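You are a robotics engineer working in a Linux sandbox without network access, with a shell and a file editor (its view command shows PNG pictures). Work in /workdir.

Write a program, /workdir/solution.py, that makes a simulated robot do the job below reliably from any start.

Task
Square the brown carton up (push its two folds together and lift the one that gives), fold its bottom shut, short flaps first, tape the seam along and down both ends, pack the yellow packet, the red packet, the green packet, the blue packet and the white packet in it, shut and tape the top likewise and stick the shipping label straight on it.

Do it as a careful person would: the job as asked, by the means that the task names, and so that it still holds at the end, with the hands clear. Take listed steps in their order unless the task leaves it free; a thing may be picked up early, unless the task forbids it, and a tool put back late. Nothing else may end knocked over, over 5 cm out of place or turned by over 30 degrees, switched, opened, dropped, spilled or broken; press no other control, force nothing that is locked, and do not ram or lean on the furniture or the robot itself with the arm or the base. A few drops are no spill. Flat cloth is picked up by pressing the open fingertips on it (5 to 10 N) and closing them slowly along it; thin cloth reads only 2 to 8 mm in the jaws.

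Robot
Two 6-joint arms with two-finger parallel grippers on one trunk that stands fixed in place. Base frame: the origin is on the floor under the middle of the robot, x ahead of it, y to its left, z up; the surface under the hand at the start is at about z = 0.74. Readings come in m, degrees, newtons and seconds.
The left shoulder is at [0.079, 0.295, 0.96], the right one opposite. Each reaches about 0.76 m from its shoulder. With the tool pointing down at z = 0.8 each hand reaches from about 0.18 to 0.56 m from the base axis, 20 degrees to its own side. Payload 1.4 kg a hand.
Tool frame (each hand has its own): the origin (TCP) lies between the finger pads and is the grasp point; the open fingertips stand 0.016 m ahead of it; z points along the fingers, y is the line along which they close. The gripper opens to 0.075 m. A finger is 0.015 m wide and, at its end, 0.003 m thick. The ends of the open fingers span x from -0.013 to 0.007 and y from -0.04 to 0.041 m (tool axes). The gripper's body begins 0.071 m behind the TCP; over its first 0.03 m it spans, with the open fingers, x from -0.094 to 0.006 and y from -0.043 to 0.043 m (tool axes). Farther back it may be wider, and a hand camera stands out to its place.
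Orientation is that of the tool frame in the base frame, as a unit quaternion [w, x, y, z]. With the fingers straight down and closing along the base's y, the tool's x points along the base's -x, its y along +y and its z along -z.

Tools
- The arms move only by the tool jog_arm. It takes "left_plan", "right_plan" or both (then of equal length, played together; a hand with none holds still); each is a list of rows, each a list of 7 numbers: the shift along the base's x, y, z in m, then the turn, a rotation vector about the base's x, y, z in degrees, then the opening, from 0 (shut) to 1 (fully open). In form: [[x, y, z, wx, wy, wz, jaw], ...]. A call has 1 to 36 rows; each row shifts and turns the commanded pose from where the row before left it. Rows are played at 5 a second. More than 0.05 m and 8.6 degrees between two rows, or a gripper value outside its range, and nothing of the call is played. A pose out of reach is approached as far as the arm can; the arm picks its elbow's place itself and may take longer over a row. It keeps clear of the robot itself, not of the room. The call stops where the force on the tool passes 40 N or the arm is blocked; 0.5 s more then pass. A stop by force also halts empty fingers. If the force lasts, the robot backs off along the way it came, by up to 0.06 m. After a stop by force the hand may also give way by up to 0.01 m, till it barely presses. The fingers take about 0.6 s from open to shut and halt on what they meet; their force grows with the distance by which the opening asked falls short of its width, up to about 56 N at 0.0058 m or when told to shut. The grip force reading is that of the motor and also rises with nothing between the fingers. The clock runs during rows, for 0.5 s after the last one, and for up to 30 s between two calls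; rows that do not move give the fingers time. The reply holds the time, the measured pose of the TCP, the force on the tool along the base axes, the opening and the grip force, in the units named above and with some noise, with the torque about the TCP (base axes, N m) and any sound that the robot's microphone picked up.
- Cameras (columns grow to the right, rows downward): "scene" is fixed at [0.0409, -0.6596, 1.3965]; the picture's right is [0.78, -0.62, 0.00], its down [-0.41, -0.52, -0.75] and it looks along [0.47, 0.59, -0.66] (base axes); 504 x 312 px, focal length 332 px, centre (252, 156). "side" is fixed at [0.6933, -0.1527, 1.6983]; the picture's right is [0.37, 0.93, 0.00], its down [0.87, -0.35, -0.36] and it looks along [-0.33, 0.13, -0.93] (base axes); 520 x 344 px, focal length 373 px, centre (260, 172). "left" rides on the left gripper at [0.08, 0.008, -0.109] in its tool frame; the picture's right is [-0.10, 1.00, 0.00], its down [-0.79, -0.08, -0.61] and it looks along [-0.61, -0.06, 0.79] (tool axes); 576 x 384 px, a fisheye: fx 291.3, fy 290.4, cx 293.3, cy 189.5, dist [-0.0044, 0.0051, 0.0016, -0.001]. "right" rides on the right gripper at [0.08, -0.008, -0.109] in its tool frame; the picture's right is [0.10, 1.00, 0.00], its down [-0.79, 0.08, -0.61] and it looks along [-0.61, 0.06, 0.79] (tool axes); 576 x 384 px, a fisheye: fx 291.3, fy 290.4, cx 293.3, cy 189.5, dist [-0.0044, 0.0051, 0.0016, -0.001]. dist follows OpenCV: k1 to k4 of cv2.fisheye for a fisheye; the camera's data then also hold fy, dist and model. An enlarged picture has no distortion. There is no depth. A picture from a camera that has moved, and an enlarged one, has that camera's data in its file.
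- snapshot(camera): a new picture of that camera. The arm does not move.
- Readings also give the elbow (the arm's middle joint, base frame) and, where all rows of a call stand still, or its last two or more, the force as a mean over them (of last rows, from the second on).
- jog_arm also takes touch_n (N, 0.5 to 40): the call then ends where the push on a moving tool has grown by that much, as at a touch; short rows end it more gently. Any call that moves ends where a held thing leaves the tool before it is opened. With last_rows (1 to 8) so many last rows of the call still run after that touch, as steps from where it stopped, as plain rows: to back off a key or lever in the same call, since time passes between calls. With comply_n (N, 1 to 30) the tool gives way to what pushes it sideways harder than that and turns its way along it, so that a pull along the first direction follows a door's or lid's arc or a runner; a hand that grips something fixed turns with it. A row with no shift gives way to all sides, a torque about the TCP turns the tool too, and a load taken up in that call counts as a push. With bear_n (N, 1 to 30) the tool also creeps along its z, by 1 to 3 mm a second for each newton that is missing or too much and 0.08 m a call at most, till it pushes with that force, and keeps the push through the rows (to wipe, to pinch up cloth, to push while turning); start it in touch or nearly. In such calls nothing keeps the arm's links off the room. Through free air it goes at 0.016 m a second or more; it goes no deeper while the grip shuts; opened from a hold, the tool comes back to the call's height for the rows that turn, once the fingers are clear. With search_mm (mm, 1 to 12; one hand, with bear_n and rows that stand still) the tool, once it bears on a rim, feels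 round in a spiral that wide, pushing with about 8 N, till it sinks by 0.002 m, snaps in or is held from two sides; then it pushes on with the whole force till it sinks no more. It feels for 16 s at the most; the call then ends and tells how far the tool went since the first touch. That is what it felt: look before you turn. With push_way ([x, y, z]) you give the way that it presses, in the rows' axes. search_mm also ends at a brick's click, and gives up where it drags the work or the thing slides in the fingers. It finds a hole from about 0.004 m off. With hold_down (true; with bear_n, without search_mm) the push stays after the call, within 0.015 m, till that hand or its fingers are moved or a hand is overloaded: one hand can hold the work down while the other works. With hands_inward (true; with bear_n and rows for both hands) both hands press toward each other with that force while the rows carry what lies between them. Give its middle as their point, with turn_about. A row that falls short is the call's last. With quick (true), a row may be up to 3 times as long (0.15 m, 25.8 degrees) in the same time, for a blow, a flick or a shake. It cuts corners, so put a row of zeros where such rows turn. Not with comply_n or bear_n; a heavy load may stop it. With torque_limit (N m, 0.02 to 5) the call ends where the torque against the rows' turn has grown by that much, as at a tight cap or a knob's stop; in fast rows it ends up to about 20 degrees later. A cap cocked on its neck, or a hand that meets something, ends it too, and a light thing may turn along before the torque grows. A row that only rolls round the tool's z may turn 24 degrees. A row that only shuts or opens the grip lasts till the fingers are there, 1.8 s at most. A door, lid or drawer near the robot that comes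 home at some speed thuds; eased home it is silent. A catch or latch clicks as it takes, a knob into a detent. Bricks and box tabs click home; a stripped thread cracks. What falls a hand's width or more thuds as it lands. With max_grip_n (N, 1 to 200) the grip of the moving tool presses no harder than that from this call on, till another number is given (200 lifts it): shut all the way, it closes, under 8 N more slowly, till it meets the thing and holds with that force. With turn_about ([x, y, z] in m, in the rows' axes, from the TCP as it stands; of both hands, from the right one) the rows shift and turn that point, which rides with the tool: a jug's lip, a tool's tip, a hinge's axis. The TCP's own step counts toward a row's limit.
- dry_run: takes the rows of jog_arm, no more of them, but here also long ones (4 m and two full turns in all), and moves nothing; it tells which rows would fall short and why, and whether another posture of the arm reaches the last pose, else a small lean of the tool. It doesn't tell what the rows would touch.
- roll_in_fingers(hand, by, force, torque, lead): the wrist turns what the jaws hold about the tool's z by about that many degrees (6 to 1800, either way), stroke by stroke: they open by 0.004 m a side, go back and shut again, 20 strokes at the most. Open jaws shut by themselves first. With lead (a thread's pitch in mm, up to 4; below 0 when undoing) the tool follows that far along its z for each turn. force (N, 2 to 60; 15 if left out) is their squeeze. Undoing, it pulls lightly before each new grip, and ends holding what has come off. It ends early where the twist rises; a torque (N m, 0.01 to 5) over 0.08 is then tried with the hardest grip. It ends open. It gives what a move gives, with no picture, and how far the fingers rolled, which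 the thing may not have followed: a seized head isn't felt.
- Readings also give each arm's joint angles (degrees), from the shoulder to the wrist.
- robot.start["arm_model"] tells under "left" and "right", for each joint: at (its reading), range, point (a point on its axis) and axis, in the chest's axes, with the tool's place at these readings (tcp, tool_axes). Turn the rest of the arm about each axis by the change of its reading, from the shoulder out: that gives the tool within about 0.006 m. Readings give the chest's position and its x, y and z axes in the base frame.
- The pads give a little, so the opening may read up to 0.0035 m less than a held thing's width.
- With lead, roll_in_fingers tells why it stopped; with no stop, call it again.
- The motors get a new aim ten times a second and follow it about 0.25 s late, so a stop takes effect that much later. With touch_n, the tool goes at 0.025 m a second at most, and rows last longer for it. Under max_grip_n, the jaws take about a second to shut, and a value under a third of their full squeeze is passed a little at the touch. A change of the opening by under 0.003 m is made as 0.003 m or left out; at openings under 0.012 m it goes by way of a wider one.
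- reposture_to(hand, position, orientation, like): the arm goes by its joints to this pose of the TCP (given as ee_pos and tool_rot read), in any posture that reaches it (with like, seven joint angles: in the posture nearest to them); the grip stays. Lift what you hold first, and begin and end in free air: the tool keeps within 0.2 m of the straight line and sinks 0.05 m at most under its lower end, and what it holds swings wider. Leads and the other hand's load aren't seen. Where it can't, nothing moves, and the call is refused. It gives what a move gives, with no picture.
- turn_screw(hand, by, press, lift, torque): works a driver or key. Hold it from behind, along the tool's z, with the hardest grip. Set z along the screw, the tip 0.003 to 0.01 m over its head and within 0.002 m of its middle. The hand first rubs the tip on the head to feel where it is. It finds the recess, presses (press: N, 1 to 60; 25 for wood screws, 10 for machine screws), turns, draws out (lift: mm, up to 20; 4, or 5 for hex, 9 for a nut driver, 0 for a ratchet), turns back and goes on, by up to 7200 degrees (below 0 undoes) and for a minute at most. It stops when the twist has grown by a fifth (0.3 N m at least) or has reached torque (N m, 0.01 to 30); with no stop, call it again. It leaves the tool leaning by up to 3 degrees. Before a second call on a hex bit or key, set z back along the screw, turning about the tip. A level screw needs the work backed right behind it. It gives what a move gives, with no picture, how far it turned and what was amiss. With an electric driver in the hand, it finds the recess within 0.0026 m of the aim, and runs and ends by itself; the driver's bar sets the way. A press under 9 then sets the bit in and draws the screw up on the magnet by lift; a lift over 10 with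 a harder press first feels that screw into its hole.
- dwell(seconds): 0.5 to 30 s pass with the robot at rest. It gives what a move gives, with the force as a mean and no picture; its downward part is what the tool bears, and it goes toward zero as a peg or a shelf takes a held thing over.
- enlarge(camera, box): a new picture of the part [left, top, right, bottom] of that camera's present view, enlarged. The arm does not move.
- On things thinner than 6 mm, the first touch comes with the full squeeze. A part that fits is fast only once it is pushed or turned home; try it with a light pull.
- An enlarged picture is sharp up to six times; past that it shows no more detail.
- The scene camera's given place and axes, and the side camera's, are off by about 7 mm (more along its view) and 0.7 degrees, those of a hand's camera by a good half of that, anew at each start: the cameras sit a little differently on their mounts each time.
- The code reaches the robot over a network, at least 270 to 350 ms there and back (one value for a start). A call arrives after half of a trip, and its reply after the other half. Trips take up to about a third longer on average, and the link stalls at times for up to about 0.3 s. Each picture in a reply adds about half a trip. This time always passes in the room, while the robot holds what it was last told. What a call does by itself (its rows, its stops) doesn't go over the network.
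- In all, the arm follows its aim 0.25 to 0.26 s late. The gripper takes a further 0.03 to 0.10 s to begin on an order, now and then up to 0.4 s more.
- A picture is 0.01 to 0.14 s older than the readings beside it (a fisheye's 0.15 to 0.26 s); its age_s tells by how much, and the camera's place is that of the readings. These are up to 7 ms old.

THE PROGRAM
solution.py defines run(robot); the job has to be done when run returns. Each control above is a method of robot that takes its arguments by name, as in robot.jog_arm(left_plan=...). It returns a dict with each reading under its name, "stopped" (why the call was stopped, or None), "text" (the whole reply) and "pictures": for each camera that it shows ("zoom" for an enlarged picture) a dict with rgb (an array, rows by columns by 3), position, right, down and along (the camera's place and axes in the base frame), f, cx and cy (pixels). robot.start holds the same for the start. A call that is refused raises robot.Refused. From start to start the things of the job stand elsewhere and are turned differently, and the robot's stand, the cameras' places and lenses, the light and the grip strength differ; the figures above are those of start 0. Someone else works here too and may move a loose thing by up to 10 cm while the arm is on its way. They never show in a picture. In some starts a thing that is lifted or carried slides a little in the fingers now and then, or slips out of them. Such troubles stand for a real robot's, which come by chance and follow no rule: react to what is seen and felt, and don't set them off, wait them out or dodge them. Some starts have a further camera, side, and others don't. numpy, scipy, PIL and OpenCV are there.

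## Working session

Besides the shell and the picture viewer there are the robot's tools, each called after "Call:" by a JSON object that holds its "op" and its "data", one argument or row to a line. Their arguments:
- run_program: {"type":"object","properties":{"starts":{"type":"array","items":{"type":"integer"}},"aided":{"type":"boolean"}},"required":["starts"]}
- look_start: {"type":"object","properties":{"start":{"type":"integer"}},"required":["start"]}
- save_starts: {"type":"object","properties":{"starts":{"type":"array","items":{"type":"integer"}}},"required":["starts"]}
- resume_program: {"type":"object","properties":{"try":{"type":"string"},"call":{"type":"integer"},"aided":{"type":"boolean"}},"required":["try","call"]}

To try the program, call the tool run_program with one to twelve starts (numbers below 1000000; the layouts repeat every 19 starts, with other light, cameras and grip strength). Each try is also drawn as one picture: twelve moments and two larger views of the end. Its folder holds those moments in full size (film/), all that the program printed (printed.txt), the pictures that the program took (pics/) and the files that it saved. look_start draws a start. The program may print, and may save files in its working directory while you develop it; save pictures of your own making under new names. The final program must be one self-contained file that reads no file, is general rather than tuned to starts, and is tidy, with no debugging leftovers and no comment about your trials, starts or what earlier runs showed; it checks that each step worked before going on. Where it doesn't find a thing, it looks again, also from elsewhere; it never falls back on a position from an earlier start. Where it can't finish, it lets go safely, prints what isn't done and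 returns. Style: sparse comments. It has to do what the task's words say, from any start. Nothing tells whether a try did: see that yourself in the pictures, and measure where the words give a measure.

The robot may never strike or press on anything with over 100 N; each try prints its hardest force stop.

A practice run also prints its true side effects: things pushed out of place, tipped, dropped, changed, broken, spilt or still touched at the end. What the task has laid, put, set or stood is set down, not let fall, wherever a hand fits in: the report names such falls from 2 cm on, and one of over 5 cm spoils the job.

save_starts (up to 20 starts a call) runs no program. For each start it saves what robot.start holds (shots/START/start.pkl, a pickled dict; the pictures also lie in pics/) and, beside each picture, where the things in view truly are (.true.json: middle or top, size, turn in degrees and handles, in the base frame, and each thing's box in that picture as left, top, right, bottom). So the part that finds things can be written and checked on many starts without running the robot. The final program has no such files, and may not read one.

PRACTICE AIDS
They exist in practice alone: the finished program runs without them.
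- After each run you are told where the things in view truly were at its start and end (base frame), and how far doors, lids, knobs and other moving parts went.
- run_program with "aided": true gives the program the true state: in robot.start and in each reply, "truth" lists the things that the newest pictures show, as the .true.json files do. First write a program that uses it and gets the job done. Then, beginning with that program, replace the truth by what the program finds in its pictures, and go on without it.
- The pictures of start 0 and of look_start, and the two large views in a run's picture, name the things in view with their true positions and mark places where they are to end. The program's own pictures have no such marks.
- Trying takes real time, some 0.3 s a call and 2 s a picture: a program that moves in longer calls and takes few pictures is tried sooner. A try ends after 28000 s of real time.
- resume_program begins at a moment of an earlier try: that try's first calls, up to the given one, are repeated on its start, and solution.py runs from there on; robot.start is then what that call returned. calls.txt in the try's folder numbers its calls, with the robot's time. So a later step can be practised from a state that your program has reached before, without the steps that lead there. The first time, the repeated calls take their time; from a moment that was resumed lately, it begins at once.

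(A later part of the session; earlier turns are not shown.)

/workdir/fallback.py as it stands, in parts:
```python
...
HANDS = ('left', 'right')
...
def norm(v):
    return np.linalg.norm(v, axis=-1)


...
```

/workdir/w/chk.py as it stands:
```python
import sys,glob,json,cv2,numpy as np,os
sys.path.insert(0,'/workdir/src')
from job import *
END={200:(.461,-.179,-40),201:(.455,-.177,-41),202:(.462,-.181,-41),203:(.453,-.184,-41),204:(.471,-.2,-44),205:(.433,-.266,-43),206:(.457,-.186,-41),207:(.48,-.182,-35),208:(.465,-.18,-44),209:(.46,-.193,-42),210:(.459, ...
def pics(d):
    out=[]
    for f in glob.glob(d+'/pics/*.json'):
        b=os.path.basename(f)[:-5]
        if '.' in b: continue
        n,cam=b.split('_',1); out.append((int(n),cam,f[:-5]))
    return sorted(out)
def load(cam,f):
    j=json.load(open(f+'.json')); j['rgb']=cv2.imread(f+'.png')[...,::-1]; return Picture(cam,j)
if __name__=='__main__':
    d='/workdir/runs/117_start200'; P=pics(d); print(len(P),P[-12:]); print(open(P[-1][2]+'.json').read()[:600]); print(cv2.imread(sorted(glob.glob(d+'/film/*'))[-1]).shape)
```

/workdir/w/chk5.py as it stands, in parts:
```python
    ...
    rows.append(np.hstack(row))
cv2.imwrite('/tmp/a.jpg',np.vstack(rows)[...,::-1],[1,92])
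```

```bash
cd /workdir; sed -n 340,604p solution.py
```

```text
# ---------------------------------------------------------------- motion

NO_BALLS = np.zeros((0, 4))
PARK = {h: pose((0.27, -0.47 * SIDE[h], 1.0), DOWN) for h in HANDS}


class Press:
    """A tool pose at which a point (the fingertip if none is given) is to exert a force."""

    def __init__(self, T, force, point=None):
        self.T, self.force = T, force
        self.point = apply(T, FINGERTIP) if point is None else point


class Load:
    """What a hand carries, in its tool frame."""

    def __init__(self, balls=NO_BALLS, weight=0.0, middle=np.zeros(3)):
        self.balls, self.weight, self.middle = balls, weight, middle


class Rig:
    """Both arms. Poses given and returned are true ones; the joints' offsets are allowed for here."""

    def __init__(self, robot):
        self.robot, self.reply = robot, robot.start
        self.arm = {h: Arm(h, self.reply['arm_model'][h], vec(*self.reply['chest position'])) for h in HANDS}
        self.sent = {h: self.read(h) for h in HANDS}
        self.unsure = {h: False for h in HANDS}
        self.jaw = {h: min(self.opening(h), STROKE) for h in HANDS}
        self.load = {h: Load() for h in HANDS}
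        self.things, self.heard, self.idle = {}, [], set(HANDS)
        self.rng = np.random.default_rng(0)

    def call(self, name, **args):
        try:
            reply = getattr(self.robot, name)(**args)
        except self.robot.Refused as refusal:
            raise Trouble(f'{name} was refused: {refusal}') from None
        if 'left_ee_pos' in reply:
            self.reply = reply
        self.heard += re.findall(r'heard: (.*)', reply.get('text') or '')
        return reply

    def read(self, h):
        w, x, y, z = self.reply[h + '_tool_rot']
        return pose(self.reply[h + '_ee_pos'] + self.arm[h].shift, Rotation.from_quat([x, y, z, w]).as_matrix())

    def correct(self, h, offset, shift):
        arm = self.arm[h]
        self.sent[h] = shifted(self.sent[h], shift - arm.shift)
        arm.base, arm.offset, arm.shift = arm.base + shift - arm.shift, offset, shift

    def joints(self, h):
        return self.arm[h].true(self.arm[h].ik(self.read(h))[0])

    def aimed(self, h):
        return self.arm[h].true(self.arm[h].ik(self.sent[h])[0])

    def tool(self, h):
        return self.arm[h].fk(self.joints(h))

    def opening(self, h):
        return self.reply[h + '_opening']

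    def force(self, h):
        return vec(*self.reply[h + '_ft_force'])

    def lead(self, h, q):
        arm, load = self.arm[h], self.load[h]
        return arm.give(q, apply(arm.fk(q), load.middle), Z * load.weight) if load.weight else 0

    def command(self, h, goal):
        arm = self.arm[h]
        T = goal.T if isinstance(goal, Press) else goal
        q, margin = arm.reach(T)
        if margin < 1:
            near = arm.nearest(T, keep=1.5)
            q, margin = arm.ik(near)
            if margin < 0 or angle(T, near) > 20:
                raise Trouble(f'the {h} hand cannot reach {T[:3, 3].round(3)}')
        lead = self.lead(h, q) + (arm.give(q, goal.point, goal.force) if isinstance(goal, Press) else 0)
        return arm.fk(arm.motor(q, lead))

    def play(self, paths, jaw=None, step=0.03, turn=7.0, hold=0, **options):
        """Plays commanded poses, the same number for each hand."""
        self.jaw.update({h: w for h, w in (jaw or {}).items() if w is not None})
        self.idle -= set(paths)
        track = {h: [self.sent[h]] for h in paths}
        for ends in zip(*paths.values()):
            legs = [(h, track[h][-1], end) for h, end in zip(paths, ends)]
            n = max(max(norm((b - a)[:3, 3]) / step, angle(a, b) / turn, 1) for _, a, b in legs)
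            n = math.ceil(n - 1e-6)
            for h, a, b in legs:
                track[h] += [blend(a, b, (k + 1) / n) for k in range(n)]
        for h in track:
            track[h] += track[h][-1:] * hold
        for first in range(0, len(next(iter(track.values()))) - 1, 36):
            plans = {}
            for h, poses in track.items():
                part = poses[first:first + 37]
                plans[h + '_plan'] = [[*map(float, (b - a)[:3, 3]), *map(float, np.degrees(logr(b[:3, :3] @ a[:3, :3].T))),
                                       float(min(1.0, self.jaw[h] / STROKE))] for a, b in zip(part, part[1:])]
                self.sent[h] = part[-1]
            reply = self.call('jog_arm', **plans, **options)
            short = re.search(r'.*out of reach.*', reply['text'])
            if reply['stopped'] or short:
                for h in HANDS:
                    self.sent[h], self.unsure[h] = self.read(h), True
                raise Trouble(reply['stopped'] or short.group())

    def move(self, h, goals, jaw=None, **options):
        goals = goals if isinstance(goals, list) else [goals]
        self.play({h: [self.command(h, g) for g in goals]}, {h: jaw}, **options)

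    def move_both(self, pairs, **options):
        self.play({h: [self.command(h, pair[k]) for pair in pairs] for k, h in enumerate(HANDS)}, **options)

    def grip(self, h, jaw, force=None, hold=3):
        options = {} if force is None else {'max_grip_n': force}
        self.play({h: [self.sent[h]]}, {h: jaw}, hold=hold, **options)
        return self.opening(h)

    def settle(self, h, T, within=0.002):
        """Takes out what the soft joints trail; for free air."""
        now = self.tool(h)
        if norm((T - now)[:3, 3]) > within:
            self.play({h: [pose(self.sent[h][:3, 3] + 0.8 * (T - now)[:3, 3], self.sent[h][:3, :3])]})

    def weigh(self, h, T):
        """Corrects the load's weight by the sag at T, reached from both sides to cancel the friction."""
        arm, load, sag = self.arm[h], self.load[h], 0
        for side in (-1, 1):
            self.move(h, [shifted(T, Z * 0.02 * side), T], step=0.01, hold=1)
            sag += (T - self.tool(h))[2, 3] / 2
        q = arm.ik(T)[0]
        load.weight *= np.clip(1 + sag / (arm.fk(q + self.lead(h, q)) - T)[2, 3], 0.6, 1.4)

    def boxes(self, ignore=()):
        return [box for name, boxes in self.things.items() if name not in ignore for box in boxes]

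    def clearance(self, h, q, jaw=None, ignore=(), other=True, load=None, floor=TABLE):
        """Clearance of the arm at joints q from the table, the things, the trunk and the other arm."""
        arm, load = self.arm[h], self.load[h].balls if load is None else load
        hand = np.vstack([hand_balls(self.jaw[h] if jaw is None else jaw), load])
        hull, fine = arm.balls(q), arm.balls(q, hand)[..., 4:, :]
        room = np.minimum(box_gap(fine, self.boxes(ignore)), (fine[..., 2] - fine[..., 3]).min(-1) - floor)
        room = np.minimum(room, arm.trunk_gap(q, np.vstack([HULL_BALLS, hand])))
        room = np.minimum(room, gap(hull[..., :3, :], hull[..., 15:, :]) - 0.025)
        if other:
            o = OTHER[h]
            theirs = self.arm[o].balls(self.aimed(o), np.vstack([HULL_BALLS, self.load[o].balls]))
            room = np.minimum(room, gap(arm.balls(q, np.vstack([HULL_BALLS, load])), theirs) - 0.02)
        return room

    def ease(self, h, poses, jaw=STROKE, ignore=(), load=NO_BALLS, floor=TABLE - 0.03):
        """The least margin along a path, or along each of several: degrees at the joints, millimetres from things."""
        q, margin = self.arm[h].ik(np.array([g.T if isinstance(g, Press) else g for g in poses]))
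        ease = margin.min(-1, keepdims=True)
        within = ease[..., 0] > 0
        room = self.clearance(h, q[within], jaw, ignore, False, load, floor)
        ease[within] = np.minimum(ease[within], 1000 * room.min(-1, keepdims=True))
        return ease[..., 0]

    def route(self, h, a, b, margin, **what):
        """A list of postures from a to b with free straight joint moves between them, or None."""
        arm, ends = self.arm[h], np.array([a, b])
        at_ends = self.clearance(h, ends, **what)

        def free(p, q):
            path = np.linspace(p, q, int(np.abs(q - p).max() / 2.5) + 2)
            allowed = (at_ends - 0.002 + 0.0006 * np.abs(path[:, None] - ends).max(-1)).min(-1)
            return (self.clearance(h, path, **what) >= np.minimum(allowed, margin)).all()

        if free(a, b):
            return [a, b]
        away = [arm.nearest(shifted(backed(T, back), Z * up)) for T in arm.fk(ends)
                for back, up in ((0.04, 0), (0.1, 0), (0, 0.04), (0, 0.09), (0, 0.15), (0, 0.22), (0.05, 0.1))]
        away, reach = arm.ik(np.array(away))
        wild = a + self.rng.uniform(0, 1, (400, 1)) * (b - a) + self.rng.normal(0, 1, (400, 6)) * (20, 25, 25, 30, 25, 25)
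        wild = wild[(arm.margin(wild) > 6) & (wild[:, 2] > 35) & (np.abs(wild[:, 4] - 90) < 70)]
        wild = wild[(np.abs(arm.ik(arm.fk(wild))[0] - wild).max(-1) < 1) & (arm.fk(wild)[:, 2, 2] < 0)]
        nodes = np.vstack([ends, away[reach > 3.5], wild[self.clearance(h, wild, **what) > margin + 0.01][:70]])
        cost = norm((nodes[:, None] - nodes) * (1.5, 1.5, 1, 0.7, 0.7, 0.4)) + 8
        known = set()
        for _ in range(400):
            before = dijkstra(cost, directed=False, indices=1, return_predecessors=True)[1]
            if before[0] < 0:
                break
            chain = [0]
            while chain[-1] != 1:
                chain.append(before[chain[-1]])
            for i, j in zip(chain, chain[1:]):
                if (i, j) not in known and not free(nodes[i], nodes[j]):
                    cost[i, j] = cost[j, i] = 0
                    break
                known.add((i, j))
            else:
                return list(nodes[chain])
        return None

    def travel(self, h, goal, jaw=None, ignore=(), step=0.045):
        """Goes round everything to a pose or a posture."""
        arm = self.arm[h]
        if goal.shape == (4, 4):
            goal, margin = arm.ik(arm.nearest(goal, keep=2))
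            if margin < 0:
                raise Trouble(f'the {h} hand cannot get there')
        what = dict(jaw=self.opening(h) if jaw is None else jaw, ignore=ignore)
        o = OTHER[h]
        if o in self.idle and gap(arm.balls(np.linspace(self.joints(h), goal, 8)), self.arm[o].balls(self.aimed(o))).min() < 0.045:
            self.idle.clear()
            self.park(o)
        for margin in (0.025, 0.01, 0.002):
            route = self.route(h, self.joints(h), goal, margin, **what)
            if route:
                break
        else:
            raise Trouble(f'no free way for the {h} hand')
        poses = [self.sent[h]] * (2 if what['jaw'] < self.opening(h) - 0.01 else 0)
        for p, q in zip(route, route[1:]):
            line = np.linspace(p, q, 60)
            line = arm.fk(arm.motor(line, self.lead(h, line)))
            last = line[0]
            for T, after in zip(line[1:], line[2:]):
                if norm((after - last)[:3, 3]) > step or angle(after, last) > 8:
                    poses.append(T)
                    last = T
            poses.append(line[-1])
        self.play({h: poses}, {h: jaw}, step=0.049, turn=8.5)
        if self.unsure[h] or norm((self.read(h) - self.sent[h])[:3, 3]) > 0.03:
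            x, y, z, w = map(float, Rotation.from_matrix(self.sent[h][:3, :3]).as_quat())
            self.call('reposture_to', hand=h, position=[*map(float, self.sent[h][:3, 3] - arm.shift)],
                      orientation=[w, x, y, z], like=[*map(float, self.reply[h + '_joint angles'])])
            self.unsure[h] = False

    def travel_both(self, pair, jaws=(None, None), ignore=()):
        goals, jaws = dict(zip(HANDS, pair)), dict(zip(HANDS, jaws))
        postures = {h: self.arm[h].ik(goals[h])[0] for h in HANDS}
        apart = {h: gap(self.arm[h].balls(postures[h]), self.arm[OTHER[h]].balls(self.aimed(OTHER[h]))) for h in HANDS}
        first = max(HANDS, key=apart.get)
        if apart[first] < 0.04:
            self.park(OTHER[first])
        self.idle.clear()
        for h in (first, OTHER[first]):
            self.travel(h, goals[h], jaws[h], ignore)

    def park(self, h):
        if norm((self.tool(h) - PARK[h])[:3, 3]) > 0.03:
            self.travel(h, PARK[h])

    def withdraw(self, h):
        """Lets go of card and backs off."""
        if self.jaw[h] == 0 and self.opening(h) > 0.0012:
            self.grip(h, min(self.opening(h) + 0.03, STROKE))
        self.load[h] = Load()
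        arm, q, T = self.arm[h], self.joints(h), self.tool(h)
        if self.clearance(h, q, other=False) < 0.02:
            way = 0.05 * Z - 0.035 * T[:3, 2]
            if arm.trunk_gap(q) < 0.025:
                way[0] = max(way[0], 0.005)
            with suppress(Trouble):
                self.move(h, arm.nearest(shifted(T, way)), step=0.015)
```

```bash
cd /workdir/w; python3 - <<'E'
from chk import *
d='/workdir/runs/117_start205'; last=None
for n,c,f in pics(d):
    if 200<n<900 and c in HANDS:
        j=json.load(open(f+'.json')); p=np.array(j['position'])
        if last is not None and norm(p-last)<.004: continue
        last=p; print(n,c[0],p.round(2),np.round(j['along'][2],1),end=' | ')
E
```

```text
202 l [0.36 0.02 0.92] -0.8 | 209 l [0.49 0.   0.88] -0.2 | 218 l [ 0.49 -0.01  0.84] -0.2 | 231 l [ 0.5  -0.03  0.8 ] -0.2 | 242 l [0.37 0.26 0.84] -0.2 | 255 l [0.26 0.   1.06] -0.5 | 258 r [ 0.21 -0.33  1.11] -0.9 | 273 l [ 0.29 -0.12  1.14] -0.9 | 281 r [ 0.28 -0.39  1.16] -1.0 | 292 l [ 0.27 -0.05  1.09] -0.5 | 296 r [ 0.18 -0.55  1.1 ] -0.6 | 306 l [ 0.2  -0.09  1.06] -0.8 | 309 r [ 0.22 -0.41  1.14] -1.0 | 322 l [0.34 0.04 1.19] -0.7 | 331 r [ 0.27 -0.27  1.25] -0.8 | 339 l [ 0.18 -0.06  1.24] -0.7 | 342 r [ 0.37 -0.33  1.22] -0.6 | 360 l [0.23 0.03 1.16] -0.6 | 373 r [ 0.34 -0.31  1.14] -0.9 | 376 r [ 0.18 -0.27  1.15] -0.7 | 386 r [ 0.37 -0.61  0.99] -0.9 | 392 r [ 0.38 -0.61  0.89] -0.9 | 399 r [ 0.5  -0.41  1.09] 0.4 | 414 r [ 0.35 -0.28  1.07] 0.4 | 439 l [0.33 0.07 1.12] -0.7 | 442 r [ 0.39 -0.21  1.2 ] -1.0 | 452 l [ 0.29 -0.05  1.13] -0.7 | 455 r [ 0.36 -0.35  1.13] -1.0 | 461 l [ 0.34 -0.04  1.15] -0.9 | 468 r [ 0.3  -0.35  1.13] -0.8 | 471 r [ 0.37 -0.2   1.18] -0.9 | 476 r [ 0.37 -0.61  0.99] -0.9 | 482 r [ 0.38 -0.62  0.88] -0.9 | 488 r [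 0.48 -0.41  1.09] 0.5 | 503 r [ 0.35 -0.28  1.07] 0.4 | 528 l [0.28 0.05 1.18] -0.9 | 531 r [ 0.38 -0.37  1.13] -1.0 | 538 l [ 0.33 -0.01  1.14] -0.8 | 544 r [ 0.21 -0.39  1.15] -0.5 | 547 r [ 0.4  -0.18  1.22] -0.9 | 550 r [ 0.38 -0.61  0.99] -0.9 | 556 r [ 0.38 -0.61  0.88] -0.9 | 563 r [ 0.51 -0.42  1.09] 0.4 | 577 r [ 0.37 -0.29  1.07] 0.4 | 600 l [0.35 0.02 1.18] -1.0 | 609 r [ 0.28 -0.33  1.14] -0.9 | 619 l [ 0.17 -0.13  1.15] -0.6 | 622 r [ 0.4  -0.16  1.24] -0.8 | 625 l [0.49 0.01 1.12] -0.5 | 634 r [ 0.39 -0.37  1.12] -0.9 | 639 l [0.32 0.03 1.18] -0.8 | 642 r [ 0.28 -0.43  1.14] -0.4 | 652 l [ 0.2  -0.11  1.15] -0.6 | 655 r [ 0.23 -0.36  1.11] -0.8 | 661 l [ 0.24 -0.06  1.13] -0.7 | 667 r [ 0.23 -0.3   1.1 ] -0.9 | 670 r [ 0.46 -0.34  1.12] -1.0 | 673 r [ 0.38 -0.61  0.98] -0.9 | 679 r [ 0.38 -0.61  0.89] -0.9 | 686 r [ 0.49 -0.4   1.09] 0.5 | 700 r [ 0.35 -0.27  1.07] 0.4 | 725 l [0.36 0.11 1.16] -0.9 | 734 r [ 0.39 -0.32  1.21] -1.0 | 740 l [0.39 0.07 1.16] -0.9 | 753 r [ 0.25 -0.36  1.11] -0.9 | 756 r [ 0.44 -0.2   1.19] -1.0 | 759 r [ 0.38 -0.6   0.99] -0.9 | 765 r [ 0.38 -0.61  0.88] -0.9 | 771 r [ 0.51 -0.41  1.09] 0.5 | 786 r [ 0.37 -0.29  1.07] 0.4 | 808 l [ 0.42 -0.03  1.17] -1.0 | 817 r [ 0.25 -0.33  1.13] -0.7 | 826 l [ 0.31 -0.05  1.13] -0.9 | 832 l [0.34 0.01 1.2 ] -0.9 | 841 r [ 0.38 -0.24  1.24] -0.9 | 847 l [ 0.33 -0.04  1.19] -0.8 | 853 r [ 0.3  -0.39  1.1 ] -0.6 | 856 r [ 0.49 -0.18  1.19] -0.9 | 859 r [ 0.38 -0.61  0.99] -0.9 | 865 r [ 0.38 -0.61  0.89] -0.9 | 872 r [ 0.53 -0.42  1.09] 0.5 | 886 r [ 0.38 -0.31  1.07] 0.4 | 
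```

```bash
cd /workdir/w; python3 - <<'E'
from chk import *
d='/workdir/runs/117_start205'; P={n:f for n,c,f in pics(d)}; ims=[]
later=[n for n,c,f in pics(d) if 890<n<940 and c=='left']; print(later)
for n in (360,439,442,461,528,538,600,609,625,725,740,808,826,832,later[0],later[-1]):
    im=cv2.resize(cv2.imread(P[n]+'.png'),(384,256),interpolation=cv2.INTER_AREA); cv2.putText(im,str(n),(25,16),0,.6,(0,255,255),2); ims.append(im)
cv2.imwrite('/tmp/a.jpg',np.vstack([np.hstack(ims[k:k+4]) for k in range(0,16,4)]),[1,92])
E
```

```text
[909, 921, 936]
```

View /tmp/a.jpg

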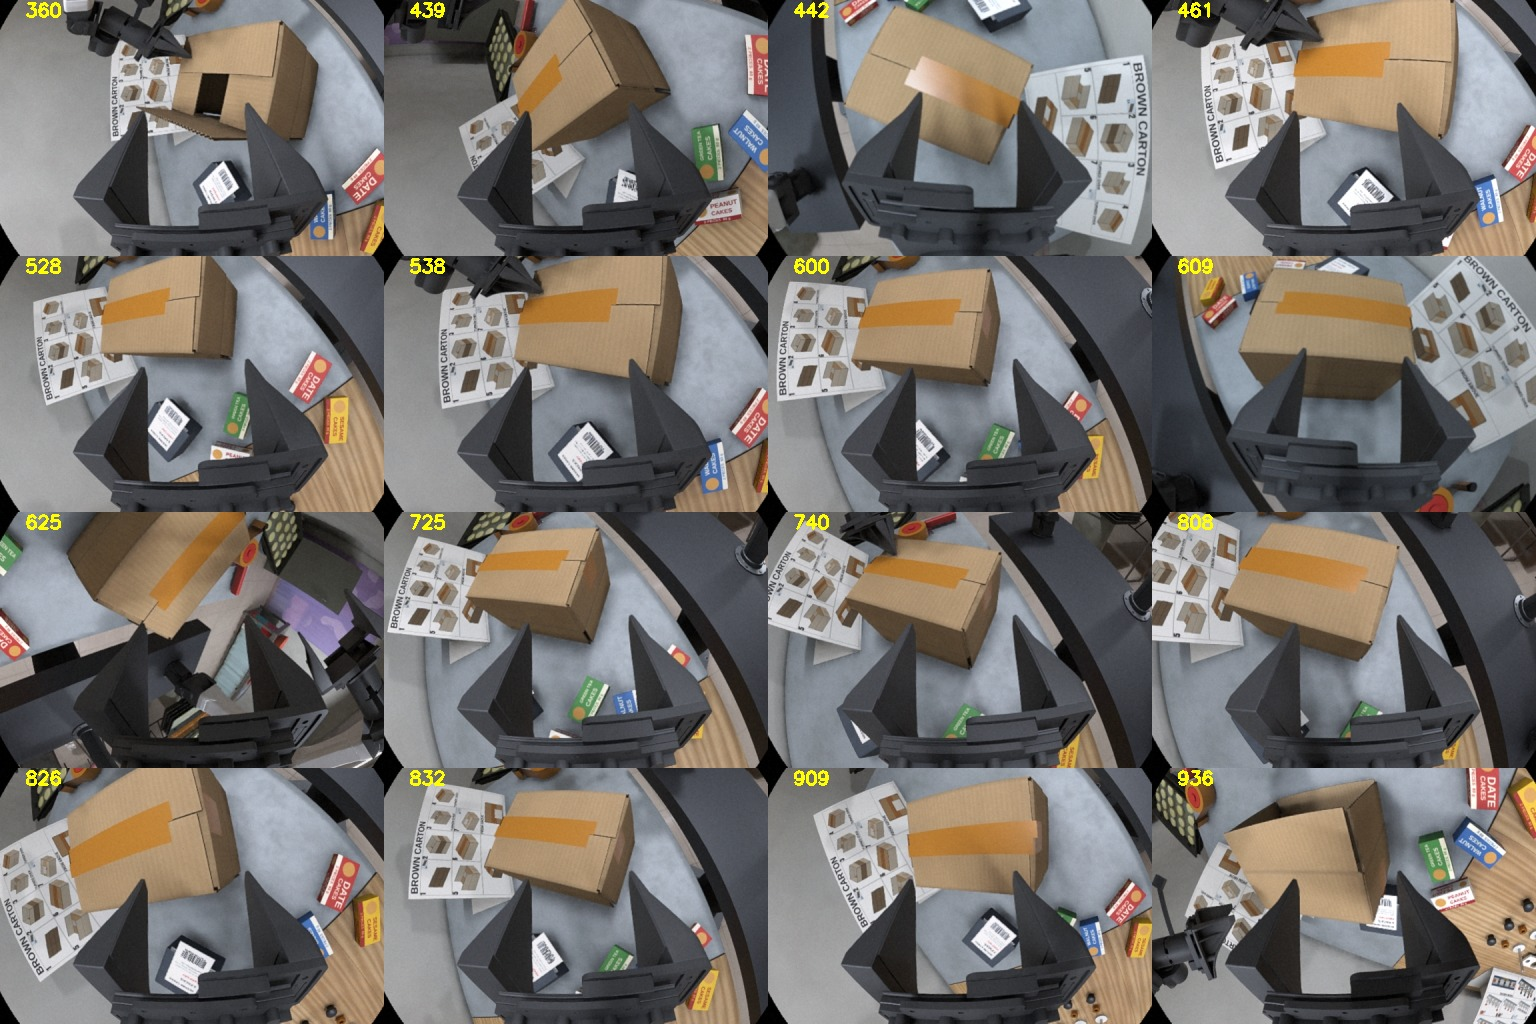

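```bash
cd /workdir/w; cat stub.py; echo ------; cat real.py; echo ------; cat t110.py | head -20; echo -----; cat hz.py; python3 - <<'E'
from chk import *
d='/workdir/runs/117_start205'; L=[]
for n,c,f in pics(d):
    if n<200 and c in HANDS:
        j=json.load(open(f+'.json')); L.append((n,c,np.array(j['position'])))
print([(a[0],a[1][0]) for a,b in zip(L,L[1:]) if norm(a[2]-b[2])>.01])
E
```

```text
import sys; sys.path.insert(0,'/workdir/w')
from real import *
def hook(r,J):
    w=J.rig.weigh
    def weigh(h,T): w(h,T); print('   weight %.2f'%J.rig.load[h].weight)
    J.rig.weigh=weigh
def run(robot): go(robot,18,4,hook)
------
"""dev harness: runs the job's steps on the simulator, logs belief against truth, saves states for resume"""
from hz import *
import job as jobm, room as roomm, traceback
from job import *
S=os.getcwd().split('start')[-1]
PARTS=lambda J:dict(job=J,rig=J.rig,room=J.room,eyes=J.room.eyes,carton=J.carton,packets=J.packets,tape=J.tape,label=J.label)
REFS=('robot','rig','room','eyes','packets','tape','label')
def dump(J): return {k:{a:b for a,b in o.__dict__.items() if a not in REFS and a!='views' and not(k=='job' and a=='carton') and not callable(b)} for k,o in PARTS(J).items()}
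def restore(J,D):
    D['job'].setdefault('sealed',False)
    for k,o in PARTS(J).items(): o.__dict__.update(D[k])
def fresh(r,since=8): return {k:t for k,t in r.truth.items() if t['at']>=r.time-since}
def cartonerr(r,c,since=8):
    T=fresh(r,since); P=c.plates().mean(1)[::3]; d=[]; s=''
    for k,t in T.items():
        if k=='brown carton' or (k.startswith('brown carton') and k.endswith('wall')):
            e=P-vec(*t['centre']); d.append(e[norm(e).argmin()])
    if d: s+='err%s'%(1000*np.mean(d,0)).round().astype(int)
    if 'brown carton' in T: s+=' dyaw%.1f tilt%s'%(wrap(c.yaw-T['brown carton']['yaw'],180),T['brown carton'].get('tilt'))
    return s+' '+' '.join('%s=%d'%(k[13:].replace(' flap','').replace(' bottom','B').replace(' top','T').replace(' wall','W').replace('ight','').replace('eft','').replace('ront','').replace('ack',''),round(t['now'])) for k,t in sorted(T.items()) if k.startswith('brown carton ') and 'now' in t and abs(t['now'])>2)
def cs(c): return '(%.3f %.3f %.0f sh%.0f %s%s e%.0f n%.0f f%.0f)'%(c.x,c.y,c.yaw,c.shear,'S' if c.standing else 'L','F' if c.floored else '',c.ends,c.near,c.far)
NAMES={'gun':'red tape gun','label':'shipping label',**{c:c+' packet' for c in COLOURS}}
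def thingerr(r,name,T,since=8):
    t=fresh(r,since).get(NAMES[name])
    return 'err%s dyaw%.1f'%((1000*(T[:3,3]-vec(*t['centre']))).round().astype(int),wrap(heading(T[:,0])-t['yaw'],180))+(' tilt%s'%t['tilt'] if t.get('tilt') else '') if t else 'no truth'
def overlay(p,shape):
    im=p.rgb.copy(); im[p.hidden]=im[p.hidden]//2
    for _,polys in shape:
        for q in polys: cv2.polylines(im,[np.rint(np.clip(p.project(q),-3000,3000)*16).astype(np.int32)],True,(0,255,0),1,cv2.LINE_AA,4)
    return im[...,::-1]
def bare(pics):
    import copy; out=[copy.copy(p) for p in pics]
    for p in out: p.colours=None
    return out
def spy(J,r):
    R=J.room; fc=R.fit_carton; po=R.pick_out
    if not hasattr(roomm,'fit0'): roomm.fit0=roomm.fit
    def rfit(*a,**k): v=roomm.fit0(*a,**k); R.quality=v[1]; return v
    roomm.fit=rfit
    def fit_carton(pictures,guesses,*a,**k):
        t0=time.process_time(); ok=fc(pictures,guesses,*a,**k); c=R.carton
        print('  #%d fit %s q%.2f'%(r.n,ok,R.quality),cs(c),cartonerr(r,c,60 if len(pictures)>4 else 12),'cpu%.1f'%(time.process_time()-t0))
        cv2.imwrite('fit%d.jpg'%r.n,np.hstack([overlay(p,c.shape()) for p in pictures[-3:]]))
        pickle.dump((bare(pictures),guesses,a,k,dump(J),fresh(r,12)),open('fit%d.pkl'%r.n,'wb'))
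        return ok
    def pick_out(name,pictures,*a,**k):
        ok=po(name,pictures,*a,**k)
        print('  #%d see %s %s'%(r.n,name,ok),R.where[name][:2,3].round(3) if ok else '',thingerr(r,name,R.where[name],90 if len(pictures)>4 else 8) if ok else '')
        if len(pictures)<5: pickle.dump((bare(pictures),name,a,k,dump(J),fresh(r,12)),open('see%d.pkl'%r.n,'wb'))
        return ok
    R.fit_carton,R.pick_out=fit_carton,pick_out
    import things as th
    if not hasattr(th,'fit0'): th.fit0=th.fit
    def fit(*a,**k):
        v=th.fit0(*a,**k)
        if len(a[2])==3: print('   fit3',np.round(v[0],3),'q%.2f'%v[1])
        return v
    th.fit=fit
    if not hasattr(th,'co0'): th.co0=th.coloured
    P=J.packets; pf=P.print_in_fingers
    def print_in_fingers(*a):
        v=pf(*a)
        if a: print('   likeness %.2f'%(v@P.as_taken).max(),P.held[:2],(1000*P.held[2][:3,3]).round())
        return v
    P.print_in_fingers=print_in_fingers
    def coloured(*a): v=th.co0(*a); print('   coloured %.2f'%v); return v
    th.coloured=coloured
    st=R.seam_taped
    def seam_taped(): v=st(); print('   seam',v,len(R.views)); return v
    R.seam_taped=seam_taped
    ot=R.on_top
    def on_top(*a): v=ot(*a); print('   on_top',a[0],'%.2f'%v); return v
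    R.on_top=on_top; R.__dict__.setdefault('views',[])
    tp=J.tape; sg=tp.sight; sk=tp.stroke
    def sight(*a):
        try: sg(*a)
        finally: d=tp.grasp@inv(TAPING); print('   sight droop %.1f'%np.degrees(-logr(d[:3,:3])[1]),'shift',(1000*(tp.grasp-TAPING)[:3,3]).round(1))
    def stroke(name,*a,**k): v=sk(name,*a,**k); roller(J,name+' ['+v+']'); return v
    tp.sight,tp.stroke=sight,stroke
def glance(r,tag):
    ims=[snap(r,c).rgb for c in r.cams]; cv2.imwrite('step_%s.jpg'%tag,np.hstack([i[:312] for i in ims])[...,::-1])
def nearstate(t):
    f=min(glob.glob('/workdir/states/%s/*.pkl'%S),key=lambda f:abs(float(f.split('/')[-1][:-4])-t)); print('state',f,t); return f
def roller(J,tag=''):
    rig=J.rig; G=inv(J.room.carton.rim())@rig.tool('right')@inv(J.tape.grasp); p=apply(G,ROLLER)*1000; F=rig.force('right')@J.room.carton.rim()[:3,:3]
    print('      roller %s a%.0f w%.0f z%.0f lean%.0f side%.0f yaw%.0f F%s tq%s o%.4f'%(tag,*p,np.degrees(np.arctan2(G[0,0],-G[2,0])),np.degrees(np.arcsin(G[2,2])),np.degrees(np.arcsin(G[0,2])),F.round(),(vec(*rig.reply['right_wrist_torque'])@J.room.carton.rim()[:3,:3]).round(2),rig.opening('right')))
def begin(robot,limit=5400):
    r=Shim(robot,limit); os.makedirs('/workdir/states/'+S,exist_ok=True)
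    if 'arm_model' in r.start and r.time<1: r.first=dict(r.start); J=Job(r); k=0
    else:
        if 'time_s' not in r.start: raise SystemExit('no time in start')
        k,r.n,r.first,D=pickle.load(open(nearstate(r.time),'rb')); r.start=r.first; J=Job(r); restore(J,D)
    r.cams=[c for c in('side','scene') if c in r.first['pictures']]
    spy(J,r); return r,J,k
def mark(r,J,k,tag=''):
    J.rig.call('dwell',seconds=.5)
    pickle.dump((k,r.n,r.first,dump(J)),open('/workdir/states/%s/%.1f.pkl'%(S,r.time),'wb')); print('== step %d %s call %d t%.0f'%(k,tag,r.n,r.time))
def go(robot,upto=99,tries=1,hook=None):
    r,J,k0=begin(robot)
    if hook: hook(r,J)
    steps=J.steps()
    for k in range(k0,min(upto+1,len(steps))):
        what,step,*a=steps[k]
        if k>k0: mark(r,J,k,what)
        left=[tries(k) if callable(tries) else tries]
        def logged(f):
            def g(*a):
                if left[0]<=0: raise Trouble('no tries left')
                try: f(*a)
                except Trouble as e:
                    left[0]-=1
                    print('!! TROUBLE',what,':',e,[l.name+':%d'%l.lineno for l in traceback.extract_tb(e.__traceback__)[1:]],'call',r.n); glance(r,'trouble%d'%r.n)
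                    for h in HANDS: show(J.rig,h)
                    raise
            return g
        jobm.print=lambda *a:None
        ok=J.attempt(what,logged(step),*a,mend=logged(J.recover))
        glance(r,k)
        if J.room.carton and k>2: print('   now',cs(J.room.carton),cartonerr(r,J.room.carton,3))
        if k==0 and ok: R=J.room; print('   edge %.3f right %.3f wood %.3f leaflet'%(R.edge,R.right_edge,R.wood),J.rig.things['leaflet'][0].T[:2,3].round(2),'agree',R.eyes.agreeing.astype(int)); pickle.dump(dump(J),open('/workdir/states/survey%d.pkl'%(int(S)%19),'wb'))
        if not ok: print('STOPPED at step',k); return r,J
    mark(r,J,k+1,'end'); return r,J
def chatty(r,J,truth=True):
    p=J.rig.play
    def play(paths,*a,**k):
        try: return p(paths,*a,**k)
        finally:
            s=''
            for h in paths:
                T=J.rig.tool(h); e=(J.rig.read(h)-J.rig.sent[h])[:3,3]*1000
                s+=' %s%s e%s %.0f° F%s'%(h[0],apply(T,FINGERTIP).round(3),e.round().astype(int),angle(J.rig.read(h),J.rig.sent[h]),J.rig.force(h).round().astype(int))
            if truth and (len(paths)>1 or truth>1): snap(r,r.cams[0]); s+=' '+' '.join(x for x in cartonerr(r,J.room.carton,.1).split() if '=' in x or 'tilt' in x)
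            print('    #%d'%r.n,s)
    J.rig.play=play
------
from sim import *
import real,json,glob,re
def state(d,step):
    t=float(re.search(r'== step %d .* t(\d+)'%step,open(d+'/log.txt').read()).group(1)); S=d.split('start')[1]
    f=min(glob.glob('/workdir/states/%s/*.pkl'%S),key=lambda f:abs(float(f.split('/')[-1][:-4])-t)); k,n,first,D=pickle.load(open(f,'rb'))
    F=Fake(0); F.start=first; J=Job(F); real.restore(J,D); return J
def picfiles(d):
    calls=[int(l.split()[0]) for l in open(d+'/calls.txt') if 'snapshot' in l]
    fs=sorted((f for f in glob.glob(d+'/pics/*.json') if not f.split('/')[-1].startswith('000') and 'true' not in f),key=lambda f:int(f.split('/')[-1].split('_')[0]))
    return dict(zip(calls,fs))
def pic(J,d,n,opening=.058):
    F=picfiles(d); n=max(k for k in F if k<=n and F[k].split('_')[-1][:-5] in HANDS); f=F[n]
    h=f.split('_')[-1][:-5]; j=json.load(open(f)); j['rgb']=cv2.imread(f[:-4]+'png')[...,::-1]
    p=Picture(h,j); E=J.room.eyes; a=J.rig.arm[h]; p.state={h:(a.ik(shifted(p.T@inv(E.drawn[h]),a.shift))[0],opening,NO_BALLS)}; E.locate(p); return p
if __name__=='__main__':
  ims=[]
  for S in (19,20,21,22,23,30,33,34,35,36):
    d='/workdir/runs/103_start%d'%S; log=open(d+'/log.txt').read(); J=state(d,13); row=[]
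    ends=[int(re.search(r'== step %d .* call (\d+)'%k,log).group(1))-1 if '== step %d '%k in log else int(re.search(r'not seen in the carton.*call (\d+)',log).group(1)) for k in range(10,15)]
    P=[pic(J,d,n) for n in ends]
-----
from dv import *
from sight import *
class Shim:
    """robot with watchdog, call counter and the newest truth"""
    def __init__(s,robot,limit):
        sys.stdout=open('log.txt','w',buffering=1); dog.start(limit,200)
        s._r=robot; s.Refused=robot.Refused; s.start=dict(robot.start); s.n=0; s.truth={}; s.time=s.start.get('time_s',0); s.note(s.start)
    def note(s,r):
        s.time=r.get('time_s',s.time)
        for t in r.get('truth') or []: s.truth[t['name']]=dict(t,at=s.time)
    def __getattr__(s,n):
        a=getattr(s._r,n)
        def f(**kw):
            dog.pet(); r=a(**kw); dog.pet(); s.n+=1; s.note(r)
            if n not in('snapshot','enlarge'):
                extra=[l[:200] for l in r['text'].split('\n') if l and l.replace('rip','').strip(', ')!='heard:' and not l.startswith(('stops so far','stopped in','left_','right_','time_s','chest','left joints allow','right joints allow'))]
                if extra: print('   >> %.0fs'%s.time,extra)
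            return r
        return f
OFF0={'left':vec(-.2,.3,-.3,.9,.1,-.2),'right':vec(-.6,.2,0,.4,-1.2,2.8)}
def rig0(robot,limit=900):
    r=Shim(robot,limit); S=pickle.load(open('/workdir/shots/0/start.pkl','rb'))
    if 'left_ee_pos' not in r.start: r.start=r.dwell(seconds=.5)
    r.start.setdefault('arm_model',S['arm_model']); r.start.setdefault('chest position',S['chest position'])
    rig=Rig(r)
    for h in HANDS: rig.correct(h,OFF0[h],0*X)
    return r,rig
def show(rig,h,tag=''):
    T=rig.tool(h); e=(rig.read(h)-rig.sent[h])[:3,3]*1000
    print('  %s t%.0f %s p%s e%s er%.1f F%s o%.4f g%.0f q%s'%(tag,rig.reply['time_s'],h[0],T[:3,3].round(3),e.round(),angle(rig.read(h),rig.sent[h]),rig.force(h),rig.opening(h),rig.reply[h+'_finger_force'],rig.joints(h).round().astype(int)))
def snap(r,cam,name=None):
    p=r.snapshot(camera=cam)['pictures'][cam]
    if name: cv2.imwrite(name+'.png',p['rgb'][...,::-1])
    return Picture(cam,p)
def zoomat(r,cam,P,rad,name):
    c=snap(r,cam); uv=c.project(np.asarray(P,float)); k=rad/norm(P-c.T[:3,3])*c.f[0]
    p=r.enlarge(camera=cam,box=[int(b) for b in(max(0,uv[0]-k*1.5),max(0,uv[1]-k),min(c.w,uv[0]+k*1.5),min(c.h,uv[1]+k))])['pictures']['zoom']
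    cv2.imwrite(name+'.png',p['rgb'][...,::-1])
def tell(r,word,cams=('side','scene')):
    for c in cams: snap(r,c)
    for k,t in r.truth.items():
        if any(w in k for w in word.split('|')) and t['at']>r.time-3: print('    ',{a:b for a,b in t.items() if a not in('box','at')})
[(0, 'l'), (0, 'r'), (5, 'l'), (16, 'l'), (20, 'l'), (31, 'l'), (42, 'l'), (52, 'l'), (63, 'l'), (74, 'l'), (80, 'l'), (90, 'r'), (94, 'r'), (98, 'r'), (109, 'r'), (112, 'r'), (116, 'r'), (119, 'r'), (123, 'r'), (133, 'r'), (137, 'r'), (153, 'l'), (156, 'l'), (163, 'l'), (174, 'l'), (181, 'l'), (184, 'l'), (191, 'l')]
```

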